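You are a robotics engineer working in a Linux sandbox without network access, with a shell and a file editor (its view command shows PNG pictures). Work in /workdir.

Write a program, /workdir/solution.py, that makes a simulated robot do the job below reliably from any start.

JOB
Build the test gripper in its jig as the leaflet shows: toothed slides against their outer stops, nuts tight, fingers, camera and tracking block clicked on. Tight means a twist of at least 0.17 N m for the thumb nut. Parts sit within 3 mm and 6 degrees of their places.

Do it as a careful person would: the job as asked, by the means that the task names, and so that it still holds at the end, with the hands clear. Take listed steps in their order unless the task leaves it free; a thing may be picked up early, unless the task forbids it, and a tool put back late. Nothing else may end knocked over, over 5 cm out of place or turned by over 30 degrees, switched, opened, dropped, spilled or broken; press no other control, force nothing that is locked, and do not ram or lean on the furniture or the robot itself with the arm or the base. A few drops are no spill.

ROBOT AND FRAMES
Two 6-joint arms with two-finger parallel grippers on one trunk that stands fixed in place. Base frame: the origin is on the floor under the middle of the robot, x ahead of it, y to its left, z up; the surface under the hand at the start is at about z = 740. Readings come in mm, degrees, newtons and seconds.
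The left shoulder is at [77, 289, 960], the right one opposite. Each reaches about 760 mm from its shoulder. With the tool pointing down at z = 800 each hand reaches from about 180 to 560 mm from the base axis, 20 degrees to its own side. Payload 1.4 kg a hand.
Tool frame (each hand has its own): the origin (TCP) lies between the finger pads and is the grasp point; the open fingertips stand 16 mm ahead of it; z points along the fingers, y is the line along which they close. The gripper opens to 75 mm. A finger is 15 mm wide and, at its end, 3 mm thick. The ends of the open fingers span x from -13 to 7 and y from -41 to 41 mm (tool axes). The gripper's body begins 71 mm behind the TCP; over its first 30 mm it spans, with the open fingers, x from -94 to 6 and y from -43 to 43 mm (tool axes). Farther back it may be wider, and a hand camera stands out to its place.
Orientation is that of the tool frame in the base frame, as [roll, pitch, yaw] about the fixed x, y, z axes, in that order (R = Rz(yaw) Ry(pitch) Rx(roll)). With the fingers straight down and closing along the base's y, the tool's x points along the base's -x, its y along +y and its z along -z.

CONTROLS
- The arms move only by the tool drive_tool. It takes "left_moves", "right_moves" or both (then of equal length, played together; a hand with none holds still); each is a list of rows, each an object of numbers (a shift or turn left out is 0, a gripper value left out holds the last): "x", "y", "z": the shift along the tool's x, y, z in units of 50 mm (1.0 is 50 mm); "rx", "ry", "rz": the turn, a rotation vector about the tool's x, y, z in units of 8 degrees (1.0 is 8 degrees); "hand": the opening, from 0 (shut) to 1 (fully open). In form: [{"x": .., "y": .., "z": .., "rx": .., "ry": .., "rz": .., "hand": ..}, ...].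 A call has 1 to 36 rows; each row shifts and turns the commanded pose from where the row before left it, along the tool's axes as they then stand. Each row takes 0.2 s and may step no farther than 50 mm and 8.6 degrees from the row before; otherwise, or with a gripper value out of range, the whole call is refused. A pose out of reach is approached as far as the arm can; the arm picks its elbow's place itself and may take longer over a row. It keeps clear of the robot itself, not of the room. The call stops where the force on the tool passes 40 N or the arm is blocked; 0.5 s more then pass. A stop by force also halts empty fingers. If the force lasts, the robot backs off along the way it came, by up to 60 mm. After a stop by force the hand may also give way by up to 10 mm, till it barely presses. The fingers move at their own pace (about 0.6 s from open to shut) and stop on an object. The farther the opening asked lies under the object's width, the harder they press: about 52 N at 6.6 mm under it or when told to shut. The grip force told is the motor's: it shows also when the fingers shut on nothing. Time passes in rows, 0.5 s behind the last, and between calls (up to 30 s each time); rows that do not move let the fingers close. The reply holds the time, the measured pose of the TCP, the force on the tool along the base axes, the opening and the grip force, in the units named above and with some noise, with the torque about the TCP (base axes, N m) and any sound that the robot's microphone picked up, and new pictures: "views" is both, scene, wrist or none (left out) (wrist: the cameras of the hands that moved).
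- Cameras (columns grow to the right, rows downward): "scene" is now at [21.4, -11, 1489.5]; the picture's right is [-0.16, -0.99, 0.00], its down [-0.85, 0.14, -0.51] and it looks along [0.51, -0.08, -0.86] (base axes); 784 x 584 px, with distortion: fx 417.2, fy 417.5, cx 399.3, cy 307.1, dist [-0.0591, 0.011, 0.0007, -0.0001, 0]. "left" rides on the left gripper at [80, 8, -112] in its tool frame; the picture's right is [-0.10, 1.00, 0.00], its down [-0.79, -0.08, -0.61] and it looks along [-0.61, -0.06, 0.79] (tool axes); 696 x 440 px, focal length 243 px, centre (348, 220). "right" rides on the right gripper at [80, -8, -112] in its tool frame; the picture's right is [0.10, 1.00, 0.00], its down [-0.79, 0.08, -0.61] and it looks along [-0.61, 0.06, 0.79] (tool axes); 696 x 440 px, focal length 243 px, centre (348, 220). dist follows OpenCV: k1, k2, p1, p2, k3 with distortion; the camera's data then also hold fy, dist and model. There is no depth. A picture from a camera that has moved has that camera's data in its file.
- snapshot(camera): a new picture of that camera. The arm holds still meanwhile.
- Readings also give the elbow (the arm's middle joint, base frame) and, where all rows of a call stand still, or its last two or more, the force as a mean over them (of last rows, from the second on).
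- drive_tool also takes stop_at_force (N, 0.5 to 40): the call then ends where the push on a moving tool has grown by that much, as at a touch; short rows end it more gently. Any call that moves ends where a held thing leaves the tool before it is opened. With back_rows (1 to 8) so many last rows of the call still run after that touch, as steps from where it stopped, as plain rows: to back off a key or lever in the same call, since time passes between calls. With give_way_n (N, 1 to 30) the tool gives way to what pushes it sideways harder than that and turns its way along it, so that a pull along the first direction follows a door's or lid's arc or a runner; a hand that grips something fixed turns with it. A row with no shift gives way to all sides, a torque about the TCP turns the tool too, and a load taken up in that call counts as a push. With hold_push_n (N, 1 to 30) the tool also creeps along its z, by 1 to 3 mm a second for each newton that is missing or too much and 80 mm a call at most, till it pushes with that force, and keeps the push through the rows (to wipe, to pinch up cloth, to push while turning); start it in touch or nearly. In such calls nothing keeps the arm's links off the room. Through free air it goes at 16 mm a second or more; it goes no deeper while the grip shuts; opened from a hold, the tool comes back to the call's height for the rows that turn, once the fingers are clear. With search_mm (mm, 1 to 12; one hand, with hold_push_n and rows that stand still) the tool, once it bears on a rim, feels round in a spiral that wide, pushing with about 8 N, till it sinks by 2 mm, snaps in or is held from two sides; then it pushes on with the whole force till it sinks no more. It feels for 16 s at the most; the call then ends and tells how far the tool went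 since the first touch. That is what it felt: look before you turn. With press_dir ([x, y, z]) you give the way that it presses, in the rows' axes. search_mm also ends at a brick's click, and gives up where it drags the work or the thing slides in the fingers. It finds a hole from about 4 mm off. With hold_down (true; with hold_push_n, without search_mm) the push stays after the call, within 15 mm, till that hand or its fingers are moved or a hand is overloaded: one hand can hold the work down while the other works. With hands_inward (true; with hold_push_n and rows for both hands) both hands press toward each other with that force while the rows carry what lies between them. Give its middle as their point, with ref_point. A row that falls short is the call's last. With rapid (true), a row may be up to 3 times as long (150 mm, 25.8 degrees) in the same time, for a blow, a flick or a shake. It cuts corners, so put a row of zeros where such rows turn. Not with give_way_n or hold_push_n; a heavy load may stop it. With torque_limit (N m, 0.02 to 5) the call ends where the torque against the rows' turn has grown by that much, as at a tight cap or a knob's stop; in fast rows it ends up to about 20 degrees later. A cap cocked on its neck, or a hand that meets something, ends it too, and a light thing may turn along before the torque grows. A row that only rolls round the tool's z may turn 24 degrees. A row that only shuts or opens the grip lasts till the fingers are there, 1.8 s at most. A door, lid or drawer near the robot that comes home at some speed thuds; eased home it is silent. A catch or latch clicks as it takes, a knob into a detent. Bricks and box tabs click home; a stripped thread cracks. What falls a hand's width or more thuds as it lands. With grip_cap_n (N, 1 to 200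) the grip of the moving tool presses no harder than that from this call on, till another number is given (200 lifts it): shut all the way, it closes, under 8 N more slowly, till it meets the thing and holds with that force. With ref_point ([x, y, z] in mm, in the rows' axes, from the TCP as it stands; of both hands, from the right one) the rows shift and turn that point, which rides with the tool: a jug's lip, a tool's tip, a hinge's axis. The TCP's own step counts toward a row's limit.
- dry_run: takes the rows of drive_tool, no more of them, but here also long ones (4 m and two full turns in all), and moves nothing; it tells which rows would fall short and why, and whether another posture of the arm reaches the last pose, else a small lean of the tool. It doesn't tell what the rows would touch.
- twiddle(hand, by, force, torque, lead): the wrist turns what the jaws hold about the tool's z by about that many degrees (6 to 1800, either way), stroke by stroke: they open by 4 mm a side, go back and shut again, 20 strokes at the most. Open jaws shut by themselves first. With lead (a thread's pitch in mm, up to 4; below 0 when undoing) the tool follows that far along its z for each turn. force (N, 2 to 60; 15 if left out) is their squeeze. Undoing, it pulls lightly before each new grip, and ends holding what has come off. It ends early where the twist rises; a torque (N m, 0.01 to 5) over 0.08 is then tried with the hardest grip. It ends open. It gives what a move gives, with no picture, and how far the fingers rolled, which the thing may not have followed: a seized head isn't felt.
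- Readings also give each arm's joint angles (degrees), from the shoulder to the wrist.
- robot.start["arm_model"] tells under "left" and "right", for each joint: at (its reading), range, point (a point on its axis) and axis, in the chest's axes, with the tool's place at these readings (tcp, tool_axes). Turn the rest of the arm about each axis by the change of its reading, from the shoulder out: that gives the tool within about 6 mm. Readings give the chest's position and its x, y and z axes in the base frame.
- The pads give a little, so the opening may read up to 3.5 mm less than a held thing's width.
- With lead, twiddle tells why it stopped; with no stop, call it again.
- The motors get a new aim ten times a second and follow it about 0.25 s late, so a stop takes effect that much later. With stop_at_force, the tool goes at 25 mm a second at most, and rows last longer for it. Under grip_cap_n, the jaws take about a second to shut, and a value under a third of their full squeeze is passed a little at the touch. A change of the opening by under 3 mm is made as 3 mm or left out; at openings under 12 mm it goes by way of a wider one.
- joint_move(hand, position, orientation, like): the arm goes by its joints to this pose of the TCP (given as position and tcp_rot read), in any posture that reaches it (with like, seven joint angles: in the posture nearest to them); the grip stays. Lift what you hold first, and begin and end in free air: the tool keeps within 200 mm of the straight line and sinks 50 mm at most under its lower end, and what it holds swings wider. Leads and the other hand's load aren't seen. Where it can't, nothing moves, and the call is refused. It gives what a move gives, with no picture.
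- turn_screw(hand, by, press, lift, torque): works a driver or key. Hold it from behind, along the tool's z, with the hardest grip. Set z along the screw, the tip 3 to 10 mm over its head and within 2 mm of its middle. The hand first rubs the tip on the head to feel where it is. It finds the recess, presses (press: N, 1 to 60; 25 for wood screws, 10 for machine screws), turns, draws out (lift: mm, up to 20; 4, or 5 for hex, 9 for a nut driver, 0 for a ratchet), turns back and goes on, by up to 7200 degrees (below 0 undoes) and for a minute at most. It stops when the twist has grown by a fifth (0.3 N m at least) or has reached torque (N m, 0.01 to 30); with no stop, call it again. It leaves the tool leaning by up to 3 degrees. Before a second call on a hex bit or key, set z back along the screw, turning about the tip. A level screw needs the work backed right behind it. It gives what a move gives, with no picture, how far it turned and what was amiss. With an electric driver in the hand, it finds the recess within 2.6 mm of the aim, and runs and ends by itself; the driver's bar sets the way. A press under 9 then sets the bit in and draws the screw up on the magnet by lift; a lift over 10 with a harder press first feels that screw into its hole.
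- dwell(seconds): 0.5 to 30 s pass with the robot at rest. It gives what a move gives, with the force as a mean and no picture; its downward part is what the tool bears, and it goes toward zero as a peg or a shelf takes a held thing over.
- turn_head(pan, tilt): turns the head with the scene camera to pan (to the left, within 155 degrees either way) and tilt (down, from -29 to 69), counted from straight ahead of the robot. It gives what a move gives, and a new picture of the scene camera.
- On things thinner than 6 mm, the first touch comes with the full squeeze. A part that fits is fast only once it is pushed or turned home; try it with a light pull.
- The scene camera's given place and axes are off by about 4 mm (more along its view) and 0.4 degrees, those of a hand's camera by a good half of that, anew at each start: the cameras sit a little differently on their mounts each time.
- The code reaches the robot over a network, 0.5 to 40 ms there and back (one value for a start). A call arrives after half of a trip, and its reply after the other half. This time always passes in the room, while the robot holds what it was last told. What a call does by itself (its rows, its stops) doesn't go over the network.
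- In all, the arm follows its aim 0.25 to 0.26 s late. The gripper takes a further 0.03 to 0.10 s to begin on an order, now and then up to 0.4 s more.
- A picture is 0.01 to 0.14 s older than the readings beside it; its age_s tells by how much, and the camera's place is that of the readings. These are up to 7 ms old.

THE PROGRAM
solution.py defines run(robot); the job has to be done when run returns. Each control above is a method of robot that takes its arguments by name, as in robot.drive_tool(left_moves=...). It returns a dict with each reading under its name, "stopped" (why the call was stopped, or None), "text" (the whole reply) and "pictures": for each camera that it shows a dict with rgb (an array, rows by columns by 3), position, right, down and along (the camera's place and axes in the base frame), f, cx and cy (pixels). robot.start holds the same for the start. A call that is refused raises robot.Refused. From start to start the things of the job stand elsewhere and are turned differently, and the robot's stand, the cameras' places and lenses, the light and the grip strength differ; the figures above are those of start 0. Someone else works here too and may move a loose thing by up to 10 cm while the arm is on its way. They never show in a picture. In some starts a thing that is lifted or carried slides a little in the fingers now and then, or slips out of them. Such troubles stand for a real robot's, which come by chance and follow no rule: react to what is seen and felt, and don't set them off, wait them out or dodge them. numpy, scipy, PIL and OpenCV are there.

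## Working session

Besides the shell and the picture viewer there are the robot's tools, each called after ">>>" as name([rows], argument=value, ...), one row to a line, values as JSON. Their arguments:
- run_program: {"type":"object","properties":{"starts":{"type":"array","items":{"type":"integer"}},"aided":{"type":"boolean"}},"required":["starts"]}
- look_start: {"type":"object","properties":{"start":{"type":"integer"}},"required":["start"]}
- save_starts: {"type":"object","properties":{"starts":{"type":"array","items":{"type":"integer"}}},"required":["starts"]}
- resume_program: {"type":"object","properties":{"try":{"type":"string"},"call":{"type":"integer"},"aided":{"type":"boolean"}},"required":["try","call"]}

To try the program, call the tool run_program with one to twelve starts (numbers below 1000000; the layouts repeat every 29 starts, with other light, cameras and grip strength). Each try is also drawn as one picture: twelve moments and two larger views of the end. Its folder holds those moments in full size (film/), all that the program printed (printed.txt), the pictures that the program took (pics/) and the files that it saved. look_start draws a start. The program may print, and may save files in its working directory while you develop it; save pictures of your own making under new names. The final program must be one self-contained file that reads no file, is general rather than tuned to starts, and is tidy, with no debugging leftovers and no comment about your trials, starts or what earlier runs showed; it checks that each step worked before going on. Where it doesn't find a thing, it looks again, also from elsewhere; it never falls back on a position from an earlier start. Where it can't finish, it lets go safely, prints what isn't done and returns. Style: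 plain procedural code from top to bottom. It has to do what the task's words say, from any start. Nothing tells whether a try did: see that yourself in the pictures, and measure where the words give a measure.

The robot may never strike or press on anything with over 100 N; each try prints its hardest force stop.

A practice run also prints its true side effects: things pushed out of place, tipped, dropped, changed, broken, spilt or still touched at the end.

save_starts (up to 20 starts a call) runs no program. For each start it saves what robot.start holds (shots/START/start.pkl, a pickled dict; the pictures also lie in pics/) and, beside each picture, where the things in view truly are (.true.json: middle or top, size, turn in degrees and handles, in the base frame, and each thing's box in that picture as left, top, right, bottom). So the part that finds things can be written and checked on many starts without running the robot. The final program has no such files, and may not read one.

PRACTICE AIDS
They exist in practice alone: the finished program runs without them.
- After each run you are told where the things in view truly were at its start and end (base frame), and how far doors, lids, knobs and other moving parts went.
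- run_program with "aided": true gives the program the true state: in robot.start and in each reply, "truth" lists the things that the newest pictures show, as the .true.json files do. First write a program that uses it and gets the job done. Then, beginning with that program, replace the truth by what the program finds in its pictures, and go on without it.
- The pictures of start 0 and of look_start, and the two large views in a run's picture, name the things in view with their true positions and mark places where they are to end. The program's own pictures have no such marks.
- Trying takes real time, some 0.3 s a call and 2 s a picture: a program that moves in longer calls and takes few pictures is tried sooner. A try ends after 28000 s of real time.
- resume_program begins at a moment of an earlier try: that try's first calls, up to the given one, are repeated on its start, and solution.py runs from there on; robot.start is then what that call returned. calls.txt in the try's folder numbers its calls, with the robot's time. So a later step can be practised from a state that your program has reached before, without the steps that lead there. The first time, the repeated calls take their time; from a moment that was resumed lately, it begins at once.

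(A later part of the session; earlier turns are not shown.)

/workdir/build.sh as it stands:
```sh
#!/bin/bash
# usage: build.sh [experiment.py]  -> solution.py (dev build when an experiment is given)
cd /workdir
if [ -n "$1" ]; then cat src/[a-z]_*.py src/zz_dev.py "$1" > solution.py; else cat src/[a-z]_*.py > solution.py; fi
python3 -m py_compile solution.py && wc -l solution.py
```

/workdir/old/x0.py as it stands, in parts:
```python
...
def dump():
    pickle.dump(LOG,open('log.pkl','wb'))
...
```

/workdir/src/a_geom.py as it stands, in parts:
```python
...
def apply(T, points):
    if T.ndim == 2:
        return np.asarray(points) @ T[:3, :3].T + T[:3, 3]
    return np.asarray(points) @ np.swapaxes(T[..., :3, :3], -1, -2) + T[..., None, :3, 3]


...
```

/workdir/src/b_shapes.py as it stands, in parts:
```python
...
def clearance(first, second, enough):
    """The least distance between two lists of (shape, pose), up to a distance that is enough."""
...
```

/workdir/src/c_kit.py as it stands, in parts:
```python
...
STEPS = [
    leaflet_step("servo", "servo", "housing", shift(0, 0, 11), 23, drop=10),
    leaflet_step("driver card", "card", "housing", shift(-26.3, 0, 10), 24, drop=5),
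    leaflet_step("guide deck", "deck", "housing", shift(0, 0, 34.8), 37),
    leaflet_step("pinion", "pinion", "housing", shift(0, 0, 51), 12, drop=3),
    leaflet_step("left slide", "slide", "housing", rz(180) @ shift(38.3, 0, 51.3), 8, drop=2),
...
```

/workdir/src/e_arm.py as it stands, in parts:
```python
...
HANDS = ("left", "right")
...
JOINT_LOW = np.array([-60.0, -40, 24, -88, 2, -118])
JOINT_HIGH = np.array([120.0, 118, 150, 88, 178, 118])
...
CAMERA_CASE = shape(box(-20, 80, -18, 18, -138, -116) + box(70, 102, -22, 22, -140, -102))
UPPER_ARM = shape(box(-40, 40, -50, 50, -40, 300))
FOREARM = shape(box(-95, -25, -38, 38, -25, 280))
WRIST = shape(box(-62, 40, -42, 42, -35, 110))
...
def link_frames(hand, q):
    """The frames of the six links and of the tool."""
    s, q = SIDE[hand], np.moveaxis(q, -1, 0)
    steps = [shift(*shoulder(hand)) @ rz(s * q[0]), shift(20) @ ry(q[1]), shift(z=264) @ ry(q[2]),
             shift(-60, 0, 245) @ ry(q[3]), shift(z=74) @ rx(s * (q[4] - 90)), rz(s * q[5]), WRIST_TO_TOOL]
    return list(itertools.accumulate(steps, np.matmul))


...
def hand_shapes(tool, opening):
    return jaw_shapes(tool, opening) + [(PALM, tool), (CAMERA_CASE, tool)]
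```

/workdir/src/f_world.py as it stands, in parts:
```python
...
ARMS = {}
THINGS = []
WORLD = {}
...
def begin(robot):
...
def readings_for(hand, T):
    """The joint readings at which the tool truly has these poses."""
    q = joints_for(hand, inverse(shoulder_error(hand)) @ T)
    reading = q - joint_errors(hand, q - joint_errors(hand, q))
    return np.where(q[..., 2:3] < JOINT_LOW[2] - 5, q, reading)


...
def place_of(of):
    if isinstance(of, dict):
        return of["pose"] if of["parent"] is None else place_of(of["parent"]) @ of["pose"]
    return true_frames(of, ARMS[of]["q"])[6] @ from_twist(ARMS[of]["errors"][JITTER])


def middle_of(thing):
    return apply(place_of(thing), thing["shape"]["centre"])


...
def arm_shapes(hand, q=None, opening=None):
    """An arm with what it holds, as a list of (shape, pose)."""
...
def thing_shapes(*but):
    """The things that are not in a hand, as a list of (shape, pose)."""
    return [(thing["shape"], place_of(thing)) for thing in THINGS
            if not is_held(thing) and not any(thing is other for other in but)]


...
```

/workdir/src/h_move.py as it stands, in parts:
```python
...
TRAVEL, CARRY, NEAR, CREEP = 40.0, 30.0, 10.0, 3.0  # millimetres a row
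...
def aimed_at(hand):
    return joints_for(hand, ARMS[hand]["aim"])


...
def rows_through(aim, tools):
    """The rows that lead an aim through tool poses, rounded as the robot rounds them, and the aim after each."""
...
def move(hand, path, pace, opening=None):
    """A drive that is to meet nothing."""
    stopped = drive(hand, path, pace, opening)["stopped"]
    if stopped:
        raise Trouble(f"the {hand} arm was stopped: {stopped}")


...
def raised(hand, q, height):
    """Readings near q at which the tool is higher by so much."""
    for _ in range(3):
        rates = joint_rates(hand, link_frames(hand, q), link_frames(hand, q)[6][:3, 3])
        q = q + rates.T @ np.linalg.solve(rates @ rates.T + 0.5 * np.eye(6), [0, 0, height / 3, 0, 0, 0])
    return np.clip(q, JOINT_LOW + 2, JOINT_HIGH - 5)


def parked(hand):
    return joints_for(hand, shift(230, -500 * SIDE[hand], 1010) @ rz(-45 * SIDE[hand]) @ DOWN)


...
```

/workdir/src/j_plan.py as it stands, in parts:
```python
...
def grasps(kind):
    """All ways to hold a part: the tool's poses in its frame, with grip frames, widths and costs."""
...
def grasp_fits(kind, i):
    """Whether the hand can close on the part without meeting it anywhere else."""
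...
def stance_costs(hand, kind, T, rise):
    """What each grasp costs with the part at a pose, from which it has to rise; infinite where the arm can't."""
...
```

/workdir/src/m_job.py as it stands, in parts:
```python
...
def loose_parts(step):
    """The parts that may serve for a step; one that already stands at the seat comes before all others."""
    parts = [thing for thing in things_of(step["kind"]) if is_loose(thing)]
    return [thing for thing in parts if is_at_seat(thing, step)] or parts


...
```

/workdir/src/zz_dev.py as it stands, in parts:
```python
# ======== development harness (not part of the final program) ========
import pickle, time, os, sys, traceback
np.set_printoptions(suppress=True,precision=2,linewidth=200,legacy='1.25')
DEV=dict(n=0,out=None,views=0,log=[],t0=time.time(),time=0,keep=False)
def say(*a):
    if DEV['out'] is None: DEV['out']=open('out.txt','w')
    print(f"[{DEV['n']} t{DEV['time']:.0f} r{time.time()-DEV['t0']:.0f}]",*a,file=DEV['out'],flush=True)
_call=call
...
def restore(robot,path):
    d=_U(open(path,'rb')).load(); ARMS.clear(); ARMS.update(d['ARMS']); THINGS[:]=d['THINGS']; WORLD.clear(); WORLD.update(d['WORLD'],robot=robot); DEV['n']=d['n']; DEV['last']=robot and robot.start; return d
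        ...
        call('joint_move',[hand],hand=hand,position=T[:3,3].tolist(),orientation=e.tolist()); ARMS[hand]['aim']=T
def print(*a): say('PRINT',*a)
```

```bash
cd /workdir && grep -h 'TEXT' runs/047_start*/out.txt | grep -v "heard: snap" | cut -c1-260; for s in 1 3; do grep -B3 'would meet' runs/047_start$s/out.txt | grep -v look | cut -c1-200; done
```

```text
[232 t406 r331]   TEXT None ["left hand out of reach, approached as far as the arm can: row 3 (row 3: the arm would meet the robot's body; short by 7.0 mm and 1.0 degrees)"]
[690 t1301 r1099]   TEXT stopped in row 4 (right hand): the held thing left the tool; the commanded pose is now the measured one ['stopped in row 4 (right hand): the held thing left the tool; the commanded pose is now the measured one']
[783 t1459 r1205]   TEXT None ["left hand out of reach, approached as far as the arm can: row 34 (row 34: the arm would meet the robot's body; short by 25.0 mm and 1.0 degrees)"]
[1040 t1839 r1491]   TEXT stopped in row 10 (left hand): the arm was blocked; the commanded pose is now the measured one ['stopped in row 10 (left hand): the arm was blocked; the commanded pose is now the measured one']
[663 t1262 r1030]   TEXT None ["right hand out of reach, approached as far as the arm can: row 7 (row 7: the arm would meet the robot's body; short by 5.0 mm and 0.0 degrees)"]
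[810 t1510 r1227]   TEXT stopped in row 9 (right hand): the arm was blocked; the commanded pose is now the measured one ['stopped in row 9 (right hand): the arm was blocked; the commanded pose is now the measured one']
[855 t1585 r1282]   TEXT stopped in row 10 (left hand): the arm was blocked; the commanded pose is now the measured one ['stopped in row 10 (left hand): the arm was blocked; the commanded pose is now the measured one']
[986 t1775 r1402]   TEXT stopped in row 1 (left hand): the force on the tool passed its limit at 40 N (the readings are from after the stop); the commanded pose is now the measured one ['stopped in row 1 (left hand): the force on the tool passed its limit at 4
[1117 t1967 r1581]   TEXT stopped in row 9 (left hand): the arm was blocked; the commanded pose is now the measured one ['stopped in row 9 (left hand): the arm was blocked; the commanded pose is now the measured one']
[1170 t2048 r1663]   TEXT stopped in row 10 (left hand): the arm was blocked; the commanded pose is now the measured one ['stopped in row 10 (left hand): the arm was blocked; the commanded pose is now the measured one']
[1023 t1789 r1396]   TEXT stopped in row 1 (left hand): the force on the tool passed its limit at 40 N (the readings are from after the stop); the commanded pose is now the measured one ['stopped in row 1 (left hand): the force on the tool passed its limit at 
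[1094 t1891 r1488]   TEXT stopped in row 3 (left hand): the held thing left the tool; the commanded pose is now the measured one ['stopped in row 3 (left hand): the held thing left the tool; the commanded pose is now the measured one']
[230 t399 r328]   seated? True [-207.89  121.02  -63.27    0.12    0.09    1.45]
[230 t399 r329] far thumb nut plan left chain 1 cost 8.9 w 25 43 43 grip [ 0.   0.  11.5] tcp [-5.89 -3.4  20.28] lean 30 q [29. 46. 79. 23. 87.  4.]
[232 t406 r331]   TEXT None ["left hand out of reach, approached as far as the arm can: row 3 (row 3: the arm would meet the robot's body; short by 7.0 mm and 1.0 degrees)"]
--
[780 t1446 r1202] CHECKPOINT s13 call 780
[782 t1451 r1204] left fingertip plan left chain 1 cost 17.8 w 22 40 40 grip [ 0.  0. 10.] tcp [ 8.22 -0.   17.46] lean 40 q [ 19.  41.  79.  43.  50. -61.]
[783 t1459 r1205]   TEXT None ["left hand out of reach, approached as far as the arm can: row 34 (row 34: the arm would meet the robot's body; short by 25.0 mm and 1.0 degrees)"]
[658 t1250 r1022]   in hand True [-0.17  0.84  0.42  0.53  0.11  0.19] [0.42 0.5  0.66 0.81 0.56 1.15]
[663 t1262 r1030]   TEXT None ["right hand out of reach, approached as far as the arm can: row 7 (row 7: the arm would meet the robot's body; short by 5.0 mm and 0.0 degrees)"]
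```

```bash
cd /workdir && cat w/dev.py w/load.py | head -60; cat runs/047_start1/calls.txt | sed -n '780,785p'
```

```text
exec(open('/workdir/w/load.py').read())
exec(compile(open('/workdir/src/zz_dev.py').read().replace("open('out.txt','w')","sys.stdout"),'zz','exec'))
import sys,pickle,time,glob
for _f in sorted(glob.glob('/workdir/src/[a-z]_*.py'))+['/workdir/w/viz.py']: exec(compile(open(_f).read(),_f,'exec'),globals())
np.set_printoptions(suppress=True,precision=2,linewidth=170)
780 1446.3 s snapshot
781 1451.0 s drive_tool
782 1451.0 s snapshot
783 1458.8 s drive_tool
784 1459.5 s joint_move
785 1467.3 s drive_tool
```

```bash
cd /workdir && cat > x/15.py <<'E'
def run(robot):
    begin(robot)
    for h in HANDS: move(h,[raised(h,ARMS[h]['q'],40),parked(h)],TRAVEL)
    rng=np.random.default_rng(int(abs(robot.start['left_position'][0]*10)))
    out=[]
    for n in range(260):
        h=HANDS[n%2]
        while True:
            q=rng.uniform(JOINT_LOW+5,JOINT_HIGH-5); F=link_frames(h,q); T=F[6]
            if 745<T[2,3]<950 and T[2,2]<0 and 230<T[0,3]<480 and q[0]>25: break
        mid=q.copy(); mid[0]=0
        qs=np.vstack([np.linspace(aimed_at(h),mid,9)[1:],np.linspace(mid,q,29)[1:]])
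        rows,aims=rows_through(ARMS[h]['aim'],link_frames(h,qs)[6])
        try: r=robot.dry_run(**{h+'_moves':rows}); out.append((h,qs,r['text']))
        except Exception as e: out.append((h,qs,'EXC '+str(e)))
    pickle.dump(out,open('dry.pkl','wb'))
E
./build.sh x/15.py
```

```text
2475 solution.py
```

>>> run_program(starts=[0,1])

```text
start 0: the program ran to its end; ended at 15 s after 262 calls; force stops 0; side effects: none; picture: runs/048_start0/film.png
truly, at the start (base frame, mm): servo motor middle [341.0, -209.0, 766.0], turned 135.0 degrees; driver card middle [615.0, -264.0, 762.0], turned -90.0 degrees; guide deck middle [688.0, 214.0, 752.0], turned -138.0 degrees; brass pinion middle [502.0, 133.0, 749.0], turned -148.0 degrees; toothed slide middle [422.0, -191.0, 753.0], turned 32.0 degrees; toothed slide middle [359.0, -365.0, 753.0], turned -116.0 degrees; slotted cover middle [396.0, 163.0, 748.0], turned 18.0 degrees; rubber fingertip middle [346.0, -150.0, 749.0], turned -43.0 degrees; rubber fingertip middle [670.0, -91.0, 749.0], turned -125.0 degrees; thumb nut middle [460.0, -68.0, 748.0], turned -145.0 degrees; gripper finger middle [545.0, -303.0, 748.0], turned -102.0 degrees; thumb nut middle [387.0, -92.0, 748.0], turned 98.0 degrees; gripper finger middle [538.0, -441.0, 748.0], turned 98.0 degrees; wrist camera middle [475.0, -410.0, 752.0], turned 175.0 degrees; tracking block middle [491.0, 211.0, 752.0], turned 39.0 degrees; tennis ball middle [389.0, 310.0, 777.0], turned -92.0 degrees
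truly, at the end (base frame, mm): servo motor middle [341.0, -209.0, 766.0], turned 135.0 degrees; driver card middle [615.0, -264.0, 762.0], turned -90.0 degrees; guide deck middle [688.0, 214.0, 752.0], turned -138.0 degrees; brass pinion middle [502.0, 133.0, 749.0], turned -148.0 degrees; toothed slide middle [422.0, -191.0, 753.0], turned 32.0 degrees; toothed slide middle [359.0, -365.0, 753.0], turned -116.0 degrees; slotted cover middle [396.0, 163.0, 748.0], turned 18.0 degrees; rubber fingertip middle [346.0, -150.0, 749.0], turned -43.0 degrees; rubber fingertip middle [670.0, -91.0, 749.0], turned -125.0 degrees; thumb nut middle [460.0, -68.0, 748.0], turned -145.0 degrees; gripper finger middle [545.0, -303.0, 748.0], turned -102.0 degrees; thumb nut middle [387.0, -92.0, 748.0], turned 98.0 degrees; gripper finger middle [538.0, -441.0, 748.0], turned 98.0 degrees; wrist camera middle [475.0, -410.0, 752.0], turned 175.0 degrees; tracking block middle [491.0, 211.0, 752.0], turned 39.0 degrees; tennis ball middle [389.0, 310.0, 777.0], turned -92.0 degrees

start 1: the program ran to its end; ended at 9 s after 262 calls; force stops 0; side effects: none; picture: runs/048_start1/film.png
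truly, at the start (base frame, mm): servo motor middle [469.0, 337.0, 766.0], turned 31.0 degrees; driver card middle [565.0, -164.0, 762.0], turned -90.0 degrees; guide deck middle [630.0, 305.0, 752.0], turned -179.0 degrees; brass pinion middle [438.0, 280.0, 749.0], turned -162.0 degrees; toothed slide middle [308.0, -115.0, 753.0], turned 87.0 degrees; toothed slide middle [389.0, -154.0, 753.0], turned -72.0 degrees; slotted cover middle [636.0, 80.0, 748.0], turned 60.0 degrees; rubber fingertip middle [327.0, -257.0, 749.0], turned 153.0 degrees; rubber fingertip middle [436.0, -248.0, 749.0], turned 61.0 degrees; thumb nut middle [325.0, 151.0, 748.0], turned 24.0 degrees; gripper finger middle [656.0, -189.0, 748.0], turned -105.0 degrees; thumb nut middle [297.0, -32.0, 748.0], turned 36.0 degrees; gripper finger middle [603.0, -277.0, 751.0], turned 89.0 degrees; wrist camera middle [495.0, -158.0, 752.0], turned 62.0 degrees; tracking block middle [439.0, 457.0, 752.0], turned -127.0 degrees; gripper housing middle [495.0, 30.0, 779.0], turned -90.0 degrees
truly, at the end (base frame, mm): servo motor middle [469.0, 337.0, 766.0], turned 31.0 degrees; driver card middle [565.0, -164.0, 762.0], turned -90.0 degrees; guide deck middle [630.0, 305.0, 752.0], turned -179.0 degrees; brass pinion middle [438.0, 280.0, 749.0], turned -162.0 degrees; toothed slide middle [308.0, -115.0, 753.0], turned 87.0 degrees; toothed slide middle [389.0, -154.0, 753.0], turned -72.0 degrees; slotted cover middle [636.0, 80.0, 748.0], turned 60.0 degrees; rubber fingertip middle [327.0, -257.0, 749.0], turned 153.0 degrees; rubber fingertip middle [436.0, -248.0, 749.0], turned 61.0 degrees; thumb nut middle [325.0, 151.0, 748.0], turned 24.0 degrees; gripper finger middle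 [656.0, -189.0, 748.0], turned -105.0 degrees; thumb nut middle [297.0, -32.0, 748.0], turned 36.0 degrees; gripper finger middle [603.0, -277.0, 751.0], turned 89.0 degrees; wrist camera middle [495.0, -158.0, 752.0], turned 62.0 degrees; tracking block middle [439.0, 457.0, 752.0], turned -127.0 degrees; tennis ball middle [547.0, 480.0, 777.0], turned -121.0 degrees
```

```bash
cd /workdir && cat > w/body.py <<'E'
exec(open('/workdir/w/load.py').read())
import re,collections
D=sum([pickle.load(open(f'/workdir/runs/048_start{s}/dry.pkl','rb')) for s in (0,1)],[])
why=collections.Counter(); B=[]; N=[]
for h,qs,t in D:
    m=re.search(r'row (\d+): ([^;]*);',t)
    why[m.group(2) if m else t[:70]]+=1
    k=int(m.group(1))-1 if m else len(qs)
    if t.startswith('EXC'): continue
    if m and 'body' in m.group(2): B.append((h,qs[k]))
    N+=[(h,q) for q in qs[max(8,k-6):k]]
if __name__=='__main__':
    print(why); print([t for h,qs,t in D if 'body' in t][0][:900])
    for h,q in B[:25]:
        F=link_frames(h,q); print(h,q.round(),'tcp',F[6][:3,3].round(),'w',F[3][:3,3].round(),'el',F[2][:3,3].round())
E
python3 w/body.py
```

```text
Counter({'every row is in reach': 435, "the arm would meet the robot's body": 78, 'the arm would meet the other arm': 7})
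left hand would fall short: row 33, 34, 35, 36 (row 33: the arm would meet the robot's body; short by 12.0 mm and 1.0 degrees; no clear posture reaches the last pose from here; it does with the tool turned by [8.0, 8.0, -28.0] degrees about the base axes)
left [ 48.  50. 133. -75.  58.  65.] tcp [ 275. -114.  806.] w [242. 100. 882.] el [ 210.  136. 1129.]
right [ 62.  -1. 143.  32. 170.  80.] tcp [ 301. -179.  920.] w [ 160. -111. 1065.] el [  68. -284. 1224.]
left [ 74.  68.  80. -13. 161. 103.] tcp [ 356. -211.  775.] w [ 183. -129.  885.] el [ 133.   46. 1060.]
right [ 80.  72.  60.  -8. 150. -71.] tcp [329. 248. 850.] w [149. 186. 928.] el [ 109.  -34. 1044.]
left [ 52.  56. 139. -59. 164. -83.] tcp [372. 181. 798.] w [205. 115. 857.] el [ 207.  113. 1109.]
right [  73.   77.   75.  -52.   84. -100.] tcp [286. 350. 799.] w [190. 127. 833.] el [ 141.  -35. 1020.]
left [ 80.  51.  95.  -1. 162. 105.] tcp [ 290. -185.  827.] w [ 130. -107.  956.] el [  98.   77. 1125.]
right [ 60.  14. 132.  32. 114. -64.] tcp [ 276. -128.  834.] w [ 194.  -65. 1045.] el [ 102. -226. 1216.]
right [  78.   71.   52.   61.  134. -110.] tcp [310. 171. 800.] w [167. 197. 966.] el [ 117.  -37. 1047.]
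left [ 49.  19. 127.  70. 156. 105.] tcp [289. 244. 887.] w [ 254.   81. 1039.] el [ 130.  220. 1209.]
right [ 77.  71.  37.  47. 139.  36.] tcp [298. 236. 828.] w [ 180.  208. 1026.] el [ 122.  -37. 1044.]
left [ 66.  28. 133.  54. 147. -49.] tcp [278. 199. 884.] w [175.  42. 980.] el [ 119.  167. 1192.]
right [ 40.  19. 129.  59. 155.  74.] tcp [ 292. -280.  875.] w [ 280. -117. 1030.] el [ 143. -231. 1209.]
right [  77.   45.   96.   41.  126. -102.] tcp [283.  67. 811.] w [154.  95. 994.] el [ 108. -100. 1147.]
left [ 77.  84.  30.  47. 140.   5.] tcp [ 301. -206.  754.] w [ 175. -218.  942.] el [121.  24. 988.]
left [ 62.  47. 122.  39. 168. 102.] tcp [314. 149. 772.] w [209.  21. 909.] el [ 160.  111. 1139.]
right [  63.   50.  128.  -79.  146. -105.] tcp [398.  -0. 879.] w [194. -42. 888.] el [ 162. -103. 1131.]
left [  73.   69.   77.  -17.  155. -109.] tcp [ 380. -173.  828.] w [ 192. -134.  884.] el [ 138.   45. 1054.]
left [ 65.  63. 113. -75. 124. -53.] tcp [ 389. -116.  777.] w [200.  -2. 839.] el [ 167.   68. 1079.]
left [ 74.  67.  81. -28. 153. -12.] tcp [ 355. -180.  773.] w [ 182. -125.  883.] el [ 132.   46. 1061.]
right [ 64.  33. 131.  53. 158.  -7.] tcp [ 278. -207.  885.] w [185. -38. 964.] el [ 130. -153. 1182.]
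right [ 38.  31. 139.  42. 129. -68.] tcp [ 262. -316.  815.] w [ 264. -142.  957.] el [ 182. -206. 1187.]
right [  74.   89.   43.    7.  143. -110.] tcp [380. 242. 748.] w [200. 186. 843.] el [138. -27. 963.]
left [ 69.  76.  47. -16.  78.  46.] tcp [ 253. -400.  839.] w [ 241. -181.  938.] el [ 157.   41. 1023.]
right [  1.  34. 141.   9. 160.  -0.] tcp [ 258. -451.  812.] w [ 307. -294.  939.] el [ 228. -296. 1179.]
```

```bash
cd /workdir && cat > w/body2.py <<'E'
src=open('/workdir/w/body.py').read().split("if __name__")[0]; exec(src)
def groups(h,q):
    F=link_frames(h,q); T=F[6]
    G=[np.vstack([apply(U,b['probes']) for b,U in hand_shapes(T,75)[:3]]),apply(T,CAMERA_CASE['probes']),apply(F[3],WRIST['probes']),apply(F[2],FOREARM['probes']),apply(F[1],UPPER_ARM['probes'])]
    return G
GB=[groups(h,q) for h,q in B]; GN=[groups(h,q) for h,q in N[::2]]
def dist(P,X,Y,r,ztop):
    d=np.stack([P[:,0]-(X-r),np.abs(P[:,1])-(Y-r)],1)
    e=np.linalg.norm(np.maximum(d,0),axis=1)+np.minimum(d.max(1),0)-r
    return np.hypot(np.maximum(e,0),np.maximum(P[:,2]-ztop,0)).min()+min(0,e[P[:,2]<ztop].min(initial=0))
res=[]
for X in (80,110,140):
  for Y in (60,100,140,180,240):
    for ztop in (900,1000,1100,1300):
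      r=50
      b=np.array([[dist(P,X,Y,r,ztop) for P in G] for G in GB]); n=np.array([[dist(P,X,Y,r,ztop) for P in G] for G in GN])
      th=np.percentile(n,1,axis=0)
      res.append(((b<th+3).any(1).mean(),X,Y,ztop,th.round(),(b<th+3).sum(0)))
for r in sorted(res,key=lambda r:-r[0])[:8]: print(r)
for (h,q),G in list(zip(B,GB))[:40]: print(h,q.round(),[ (P[np.argmin(np.hypot(P[:,0],P[:,1]))].round().astype(int).tolist()) for P in G[:4]])
E
python3 w/body2.py
```

```text
(np.float64(0.6923076923076923), 140, 140, 900, array([15.,  9., -7., 18., 33.]), array([22, 11, 24, 34,  3]))
(np.float64(0.6923076923076923), 140, 180, 900, array([ 11.,   3., -13.,  18.,  29.]), array([25, 10, 24, 36,  3]))
(np.float64(0.6666666666666666), 140, 240, 900, array([  7.,  -9., -13.,  17.,   5.]), array([27,  4, 27, 37,  4]))
(np.float64(0.6410256410256411), 110, 140, 900, array([38., 33., 17., 38., 34.]), array([22,  9, 23, 35,  3]))
(np.float64(0.5897435897435898), 110, 180, 900, array([35., 23., 15., 36., 29.]), array([23,  2, 25, 33,  3]))
(np.float64(0.5897435897435898), 110, 240, 900, array([32., 16., 15., 36.,  5.]), array([23,  2, 25, 36,  4]))
(np.float64(0.5897435897435898), 140, 100, 900, array([22., 19., -0., 22., 38.]), array([22,  9, 22, 30,  3]))
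(np.float64(0.5769230769230769), 110, 100, 900, array([42., 41., 22., 43., 44.]), array([19,  9, 22, 32,  4]))
left [ 48.  50. 133. -75.  58.  65.] [[240, -40, 867], [149, 3, 835], [181, 106, 854], [190, 102, 849]]
right [ 62.  -1. 143.  32. 170.  80.] [[135, -77, 970], [168, -96, 842], [133, -72, 957], [139, -70, 1041]]
left [ 74.  68.  80. -13. 161. 103.] [[162, -151, 836], [219, -190, 800], [128, -89, 881], [98, 28, 1095]]
right [ 80.  72.  60.  -8. 150. -71.] [[135, 210, 889], [225, 112, 886], [99, 144, 913], [74, -13, 1098]]
left [ 52.  56. 139. -59. 164. -83.] [[195, 73, 787], [248, 113, 799], [150, 117, 835], [152, 121, 852]]
right [  73.   77.   75.  -52.   84. -100.] [[176, 169, 822], [243, 217, 802], [138, 100, 800], [107, -14, 1054]]
left [ 80.  51.  95.  -1. 162. 105.] [[102, -120, 894], [157, -156, 860], [79, -62, 962], [70, 15, 1086]]
right [ 60.  14. 132.  32. 114. -64.] [[156, -50, 990], [202, -98, 950], [138, -78, 1003], [141, -81, 1041]]
right [  78.   71.   52.   61.  134. -110.] [[133, 171, 914], [204, 175, 892], [117, 160, 858], [83, -15, 1067]]
left [ 49.  19. 127.  70. 156. 105.] [[183, 97, 977], [150, 144, 854], [158, 126, 975], [154, 136, 1262]]
right [ 77.  71.  37.  47. 139.  36.] [[155, 208, 967], [142, 158, 840], [127, 168, 1040], [87, -20, 1068]]
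left [ 66.  28. 133.  54. 147. -49.] [[116, 66, 913], [170, 119, 928], [123, 56, 1002], [127, 55, 1177]]
right [ 40.  19. 129.  59. 155.  74.] [[212, -122, 969], [165, -164, 846], [187, -140, 952], [148, -177, 1194]]
right [  77.   45.   96.   41.  126. -102.] [[114, 78, 937], [188, 71, 914], [103, 62, 886], [87, -22, 1099]]
left [ 77.  84.  30.  47. 140.   5.] [[146, -213, 881], [152, -121, 785], [123, -179, 962], [84, 19, 1042]]
left [ 62.  47. 122.  39. 168. 102.] [[149, 51, 832], [165, 93, 704], [134, 71, 826], [137, 74, 1159]]
right [  63.   50.  128.  -79.  146. -105.] [[191, 21, 850], [258, -3, 867], [138, -59, 854], [139, -65, 1157]]
left [  73.   69.   77.  -17.  155. -109.] [[175, -159, 836], [260, -109, 909], [137, -96, 875], [103, 27, 1088]]
left [ 65.  63. 113. -75. 124. -53.] [[188, -67, 809], [257, -69, 794], [144, 19, 807], [143, 31, 1106]]
left [ 74.  67.  81. -28. 153. -12.] [[169, -153, 846], [217, -78, 743], [127, -88, 867], [98, 28, 1096]]
right [ 64.  33. 131.  53. 158.  -7.] [[124, -67, 891], [170, -119, 900], [128, -60, 971], [132, -61, 987]]
right [ 38.  31. 139.  42. 129. -68.] [[205, -134, 906], [229, -207, 897], [166, -165, 885], [175, -163, 1216]]
right [  74.   89.   43.    7.  143. -110.] [[182, 200, 790], [248, 212, 786], [144, 147, 843], [101, -18, 998]]
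left [ 69.  76.  47. -16.  78.  46.] [[233, -217, 919], [142, -266, 834], [186, -153, 911], [119, 35, 1057]]
right [  1.  34. 141.   9. 160.  -0.] [[274, -258, 866], [155, -315, 846], [258, -253, 832], [250, -257, 1206]]
left [ 74.  92.  30. -10.  77. -95.] [[196, -232, 841], [249, -286, 813], [151, -168, 846], [100, 24, 985]]
left [-12.  55. 130.  47. 138. -76.] [[143, 353, 783], [244, 375, 831], [226, 293, 826], [297, 313, 829]]
left [  64.   56.  120.    4.  155. -108.] [[153, 17, 789], [227, 40, 808], [143, 33, 903], [140, 48, 1135]]
right [ 79.  65.  70. -10. 116. -75.] [[142, 186, 892], [194, 219, 870], [102, 123, 929], [77, -21, 1090]]
right [ 68.  55. 113. -53. 128. -88.] [[173, 69, 834], [247, 66, 829], [132, -11, 861], [121, -48, 1140]]
right [ 63.  45. 119.  66. 165. -35.] [[143, -51, 873], [199, -89, 900], [132, -67, 904], [135, -70, 1124]]
right [  0. -24. 144.  46. 130.   7.] [[209, -263, 1064], [105, -287, 979], [169, -258, 1153], [2, -262, 1215]]
left [ 66.  30. 142. -71. 119.  65.] [[147, 5, 947], [132, -91, 849], [124, 57, 1019], [128, 57, 1172]]
right [ 73.  79.  64. -32. 140. -97.] [[200, 182, 826], [292, 126, 845], [148, 122, 829], [108, -18, 1047]]
left [  57.   44.  120.   57.  119. -106.] [[179, 40, 891], [241, 76, 846], [147, 88, 873], [149, 94, 1180]]
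left [  0.  54. 142.  18. 157. -32.] [[222, 261, 808], [161, 344, 902], [190, 258, 794], [242, 262, 839]]
left [ -6.  59. 130.  48. 161. -80.] [[249, 280, 810], [257, 355, 828], [216, 275, 818], [290, 286, 816]]
left [ 74.  71.  48.  40. 136.  42.] [[173, -193, 923], [148, -148, 798], [146, -157, 1001], [97, 30, 1101]]
right [ 64.  36. 106.  39. 126. 109.] [[182, 30, 958], [145, 100, 836], [169, 14, 908], [134, -64, 1124]]
left [ 70.  60.  94.  -4. 147. -30.] [[169, -99, 830], [213, 12, 791], [140, -50, 907], [112, 42, 1125]]
```

```bash
cd /workdir && cat > w/body3.py <<'E'
src=open('/workdir/w/body2.py').read().split("def dist")[0]; exec(src)
for zt in (1000,1050):
    f=lambda G: [P[P[:,2]<zt][:,0].min(initial=400) for P in G[:4]]
    b=np.array([f(G) for G in GB]); n=np.array([f(G) for G in GN])
    print(zt,np.sort(b.min(1))[-16:].round(), [(n.min(1)<t).mean().round(2) for t in (130,150,170,190)])
for i in np.argsort(-b.min(1))[:10]: print(B[i][0],B[i][1].round(),b[i].round())
E
python3 w/body3.py
```

```text
1000 [143. 143. 144. 144. 144. 144. 145. 146. 147. 147. 149. 150. 154. 156. 157. 163.] [np.float64(0.07), np.float64(0.13), np.float64(0.22), np.float64(0.34)]
1050 [143. 143. 144. 144. 144. 144. 145. 146. 147. 147. 149. 150. 154. 156. 157. 163.] [np.float64(0.08), np.float64(0.16), np.float64(0.27), np.float64(0.4)]
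right [ 38.  31. 139.  42. 129. -68.] [163. 229. 166. 200.]
right [ 50.  22. 135.  31. 102. -60.] [157. 219. 164. 166.]
left [  45.   47.  121.   71.  115. -100.] [156. 251. 178. 218.]
right [  1.  34. 141.   9. 160.  -0.] [245. 154. 258. 263.]
left [ 49.  19. 127.  70. 156. 105.] [182. 150. 158. 193.]
left [ 48.  50. 133. -75.  58.  65.] [240. 149. 181. 190.]
left [  57.   44.  120.   57.  119. -106.] [163. 235. 147. 169.]
left [ -6.  59. 130.  48. 161. -80.] [147. 248. 207. 281.]
left [  0.  57. 124.  48. 171.  50.] [226. 146. 246. 320.]
right [ 64.  36. 106.  39. 126. 109.] [181. 145. 169. 160.]
```

```bash
cd /workdir && python3 w/v.py 047_4 tcp 35 1018 1022 1025 1028; ./o 047_start3 170 | grep -B4 -A3 'passed its limit' | cut -c1-170;  ./o 047_start4 170 | tail -16 | grep -v hover
```

```text
[972 t1745 r1391]   in hand True [ 0.05 -0.71  0.96 -0.65 -0.03 -0.01] [0.28 0.46 0.65 0.87 1.1  1.15]
[979 t1758 r1397]   set down True [-1.04  0.72 -0.41 -0.62  0.18  0.44]
[979 t1758 r1397] left fingertip plan left chain 1 cost 18.9 w 22 40 40 grip [ 0.  0. 10.] tcp [10.15 -0.   19.76] lean 40 q [ 26.  43.  74.  39.  52. -60.]
[985 t1774 r1402]   at grasp: miss [-0.3   0.65  0.25 -0.47 -0.26  0.31] lag [ 0.05 -0.26 -0.49  0.59 -0.34  0.24]
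[986 t1775 r1402]   TEXT stopped in row 1 (left hand): the force on the tool passed its limit at 40 N (the readings are from after the stop); the commanded pose is now th
[986 t1775 r1402]   width 24.4 22 54.8
[988 t1777 r1403]   in hand False [ 0.47  0.02 -0.04  0.07 -0.27 -0.01] [0.63 0.39 0.41 1.41 1.34 1.41]
[993 t1787 r1409]    SLID tip [0.56 0.55 5.17 0.21 0.15 0.45] 0.2512220475847674 0.49518312810010007
[1085 t1877 r1472]    SLID tip [-0.01 -1.93  8.48 -6.15 -0.5  -0.07] 0.40863130236757933 0.657550222661146
[1085 t1877 r1472]    SLID tip [-0.01 -1.89  8.48 -6.09 -0.48 -0.06] 0.41156639214063184 0.6582987495647655
[1085 t1877 r1472]   dip [-0.68 -4.71 16.7  -5.94  0.64 -0.04]
[1091 t1887 r1483]    SLID tip [ 0.02 -0.63  1.28  0.32 -0.25  0.09] 0.47720207163615136 0.6827244725017568
[1091 t1887 r1483]    SLID tip [ 0.02 -0.69  1.25  0.17 -0.24  0.03] 0.4765973584546227 0.6812901696203102
[1093 t1888 r1486]   dip [-1.07 -3.04 18.63  0.06  0.46  0.05]
[1094 t1891 r1488]   TEXT stopped in row 3 (left hand): the held thing left the tool; the commanded pose is now the measured one ['stopped in row 3 (left hand): the held 
[1095 t1891 r1488] TROUBLE the left arm was stopped: stopped in row 3 (left hand): the held thing left the tool; the commanded pose is now the measured one
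[1096 t1894 r1489] TROUBLE no place was found to set the tip down
[1097 t1896 r1490] TROUBLE no place was found to set the tip down
[1097 t1896 r1490] TROUBLE no place was found to set the tip down
[1097 t1896 r1490] TROUBLE no place was found to set the tip down
[1097 t1896 r1491] END
```

View /workdir/w/a.png

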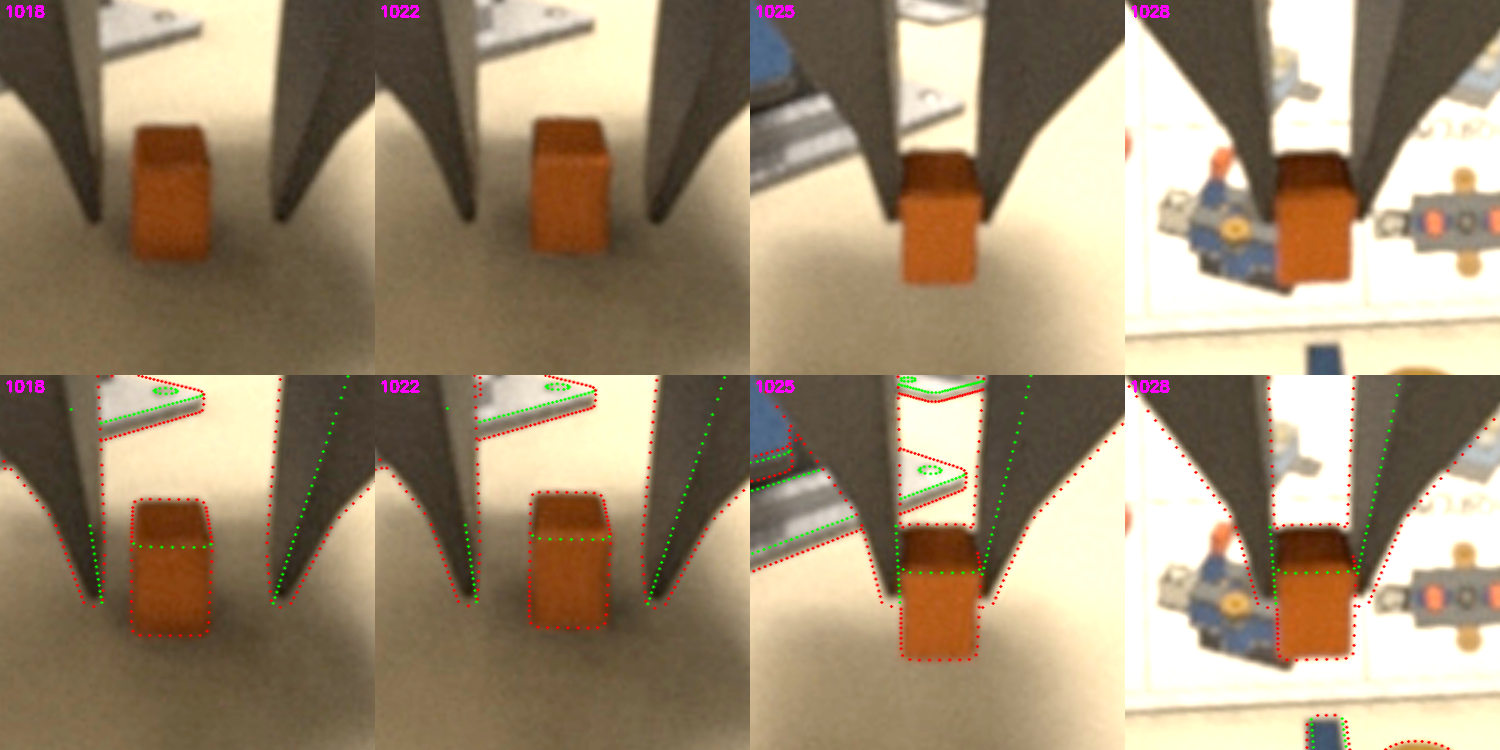

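```bash
cd /workdir && cat > w/t1.py <<'E'
exec(open('/workdir/w/dev.py').read())
restore(None,'/workdir/runs/047_start2/ck_s12.pkl')
step=STEPS[12]
for t in loose_parts(step):
    print(middle_of(t),place_of(t)[:3,:3], [ (round(clearance([(t['shape'],place_of(t))],[(o['shape'],place_of(o))],30),1),o['kind']) for o in THINGS if o is not t and o['kind'] in('rack','table','leaflet')], [(T[:3,3],b['reach']) for b,T in WORLD['clutter']])
    for h in HANDS:
        c=stance_costs(h,'finger',place_of(t),30); idx=np.flatnonzero(np.isfinite(c)); print(h,len(idx))
        around=thing_shapes(t)+WORLD['clutter']; d=grasps('finger')
        ok=[i for i in idx if grasp_fits('finger',i)]; print(len(ok))
        rs=[(round(clearance(arm_shapes(h,readings_for(h,place_of(t)@d['tools'][i]),d['widths'][i]+7)[-7:],around,5),1),d['grips'][i][:3,3].tolist(),d['widths'][i],round(c[i],1)) for i in ok]
        print(sorted(rs,reverse=True)[:8])
E
python3 w/t1.py; ./o 047_start2 170 | sed -n '/CHECKPOINT s12 /,$p' | head -30
```

```text
[968 t1662 r1286] CHECKPOINT s12 call 968
[970 t1668 r1289] TROUBLE no way was found to take the right finger
[971 t1668 r1292] TROUBLE no way was found to take the right finger
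[972 t1668 r1294] TROUBLE no way was found to take the right finger
[973 t1668 r1296] TROUBLE no way was found to take the right finger
[974 t1668 r1298] TROUBLE no way was found to take the right finger
[975 t1668 r1301] TROUBLE no way was found to take the right finger
[976 t1668 r1303] TROUBLE no way was found to take the right finger
[976 t1668 r1303] ENDTraceback (most recent call last):
  File "/workdir/w/t1.py", line 5, in <module>
    print(middle_of(t),place_of(t)[:3,:3], [ (round(clearance([(t['shape'],place_of(t))],[(o['shape'],place_of(o))],30),1),o['kind']) for o in THINGS if o is not t and o['kind'] in('rack','table','leaflet')], [(T[:3,3],b['reach']) for b,T in WORLD['clutter']])
    ~~~~~^^^^^^^^^^^^^^^^^^^^^^^^^^^^^^^^^^^^^^^^^^^^^^^^^^^^^^^^^^^^^^^^^^^^^^^^^^^^^^^^^^^^^^^^^^^^^^^^^^^^^^^^^^^^^^^^^^^^^^^^^^^^^^^^^^^^^^^^^^^^^^^^^^^^^^^^^^^^^^^^^^^^^^^^^^^^^^^^^^^^^^^^^^^^^^^^^^^^^^^^^^^^^^^^^^^^^^^^^^^^^^^^^^^^^^^^^^^^^^^^^^^^^^^^^^^
  File "zz", line 55, in print
  File "zz", line 7, in say
    c=stance_costs(h,'finger',place_of(t),30); idx=np.flatnonzero(np.isfinite(c)); print(h,len(idx))
TypeError: print() got an unexpected keyword argument 'file'
```

```bash
cd /workdir && python3 - <<'E'
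p='/workdir/src/zz_dev.py'; s=open(p).read()
s=s.replace("    print(f\"[{DEV","    builtins.print(f\"[{DEV").replace("import pickle,","import builtins, pickle,")
s=s.replace("def print(*a): say('PRINT',*a)","if '__file__' not in globals() or 'solution' in __file__:\n    def print(*a): say('PRINT',*a)")
open(p,'w').write(s)
E
python3 w/t1.py
```

```text
[ 626.12 -421.23  750.8 ] [[ 0.05  0.03 -1.  ]
 [-0.95 -0.32 -0.05]
 [-0.32  0.95  0.01]] [(-1.4, 'table'), (30, 'leaflet'), (0.8, 'rack')] [(array([542.98, 347.94, 740.  ]), 91.03494056774143), (array([ 850.36, -422.22,  740.  ]), 157.75141253591164)]
left 0
0
[]
right 1
1
[(3.1, [-9.0, 0.0, 44.0], 8.1, 4.0)]
```

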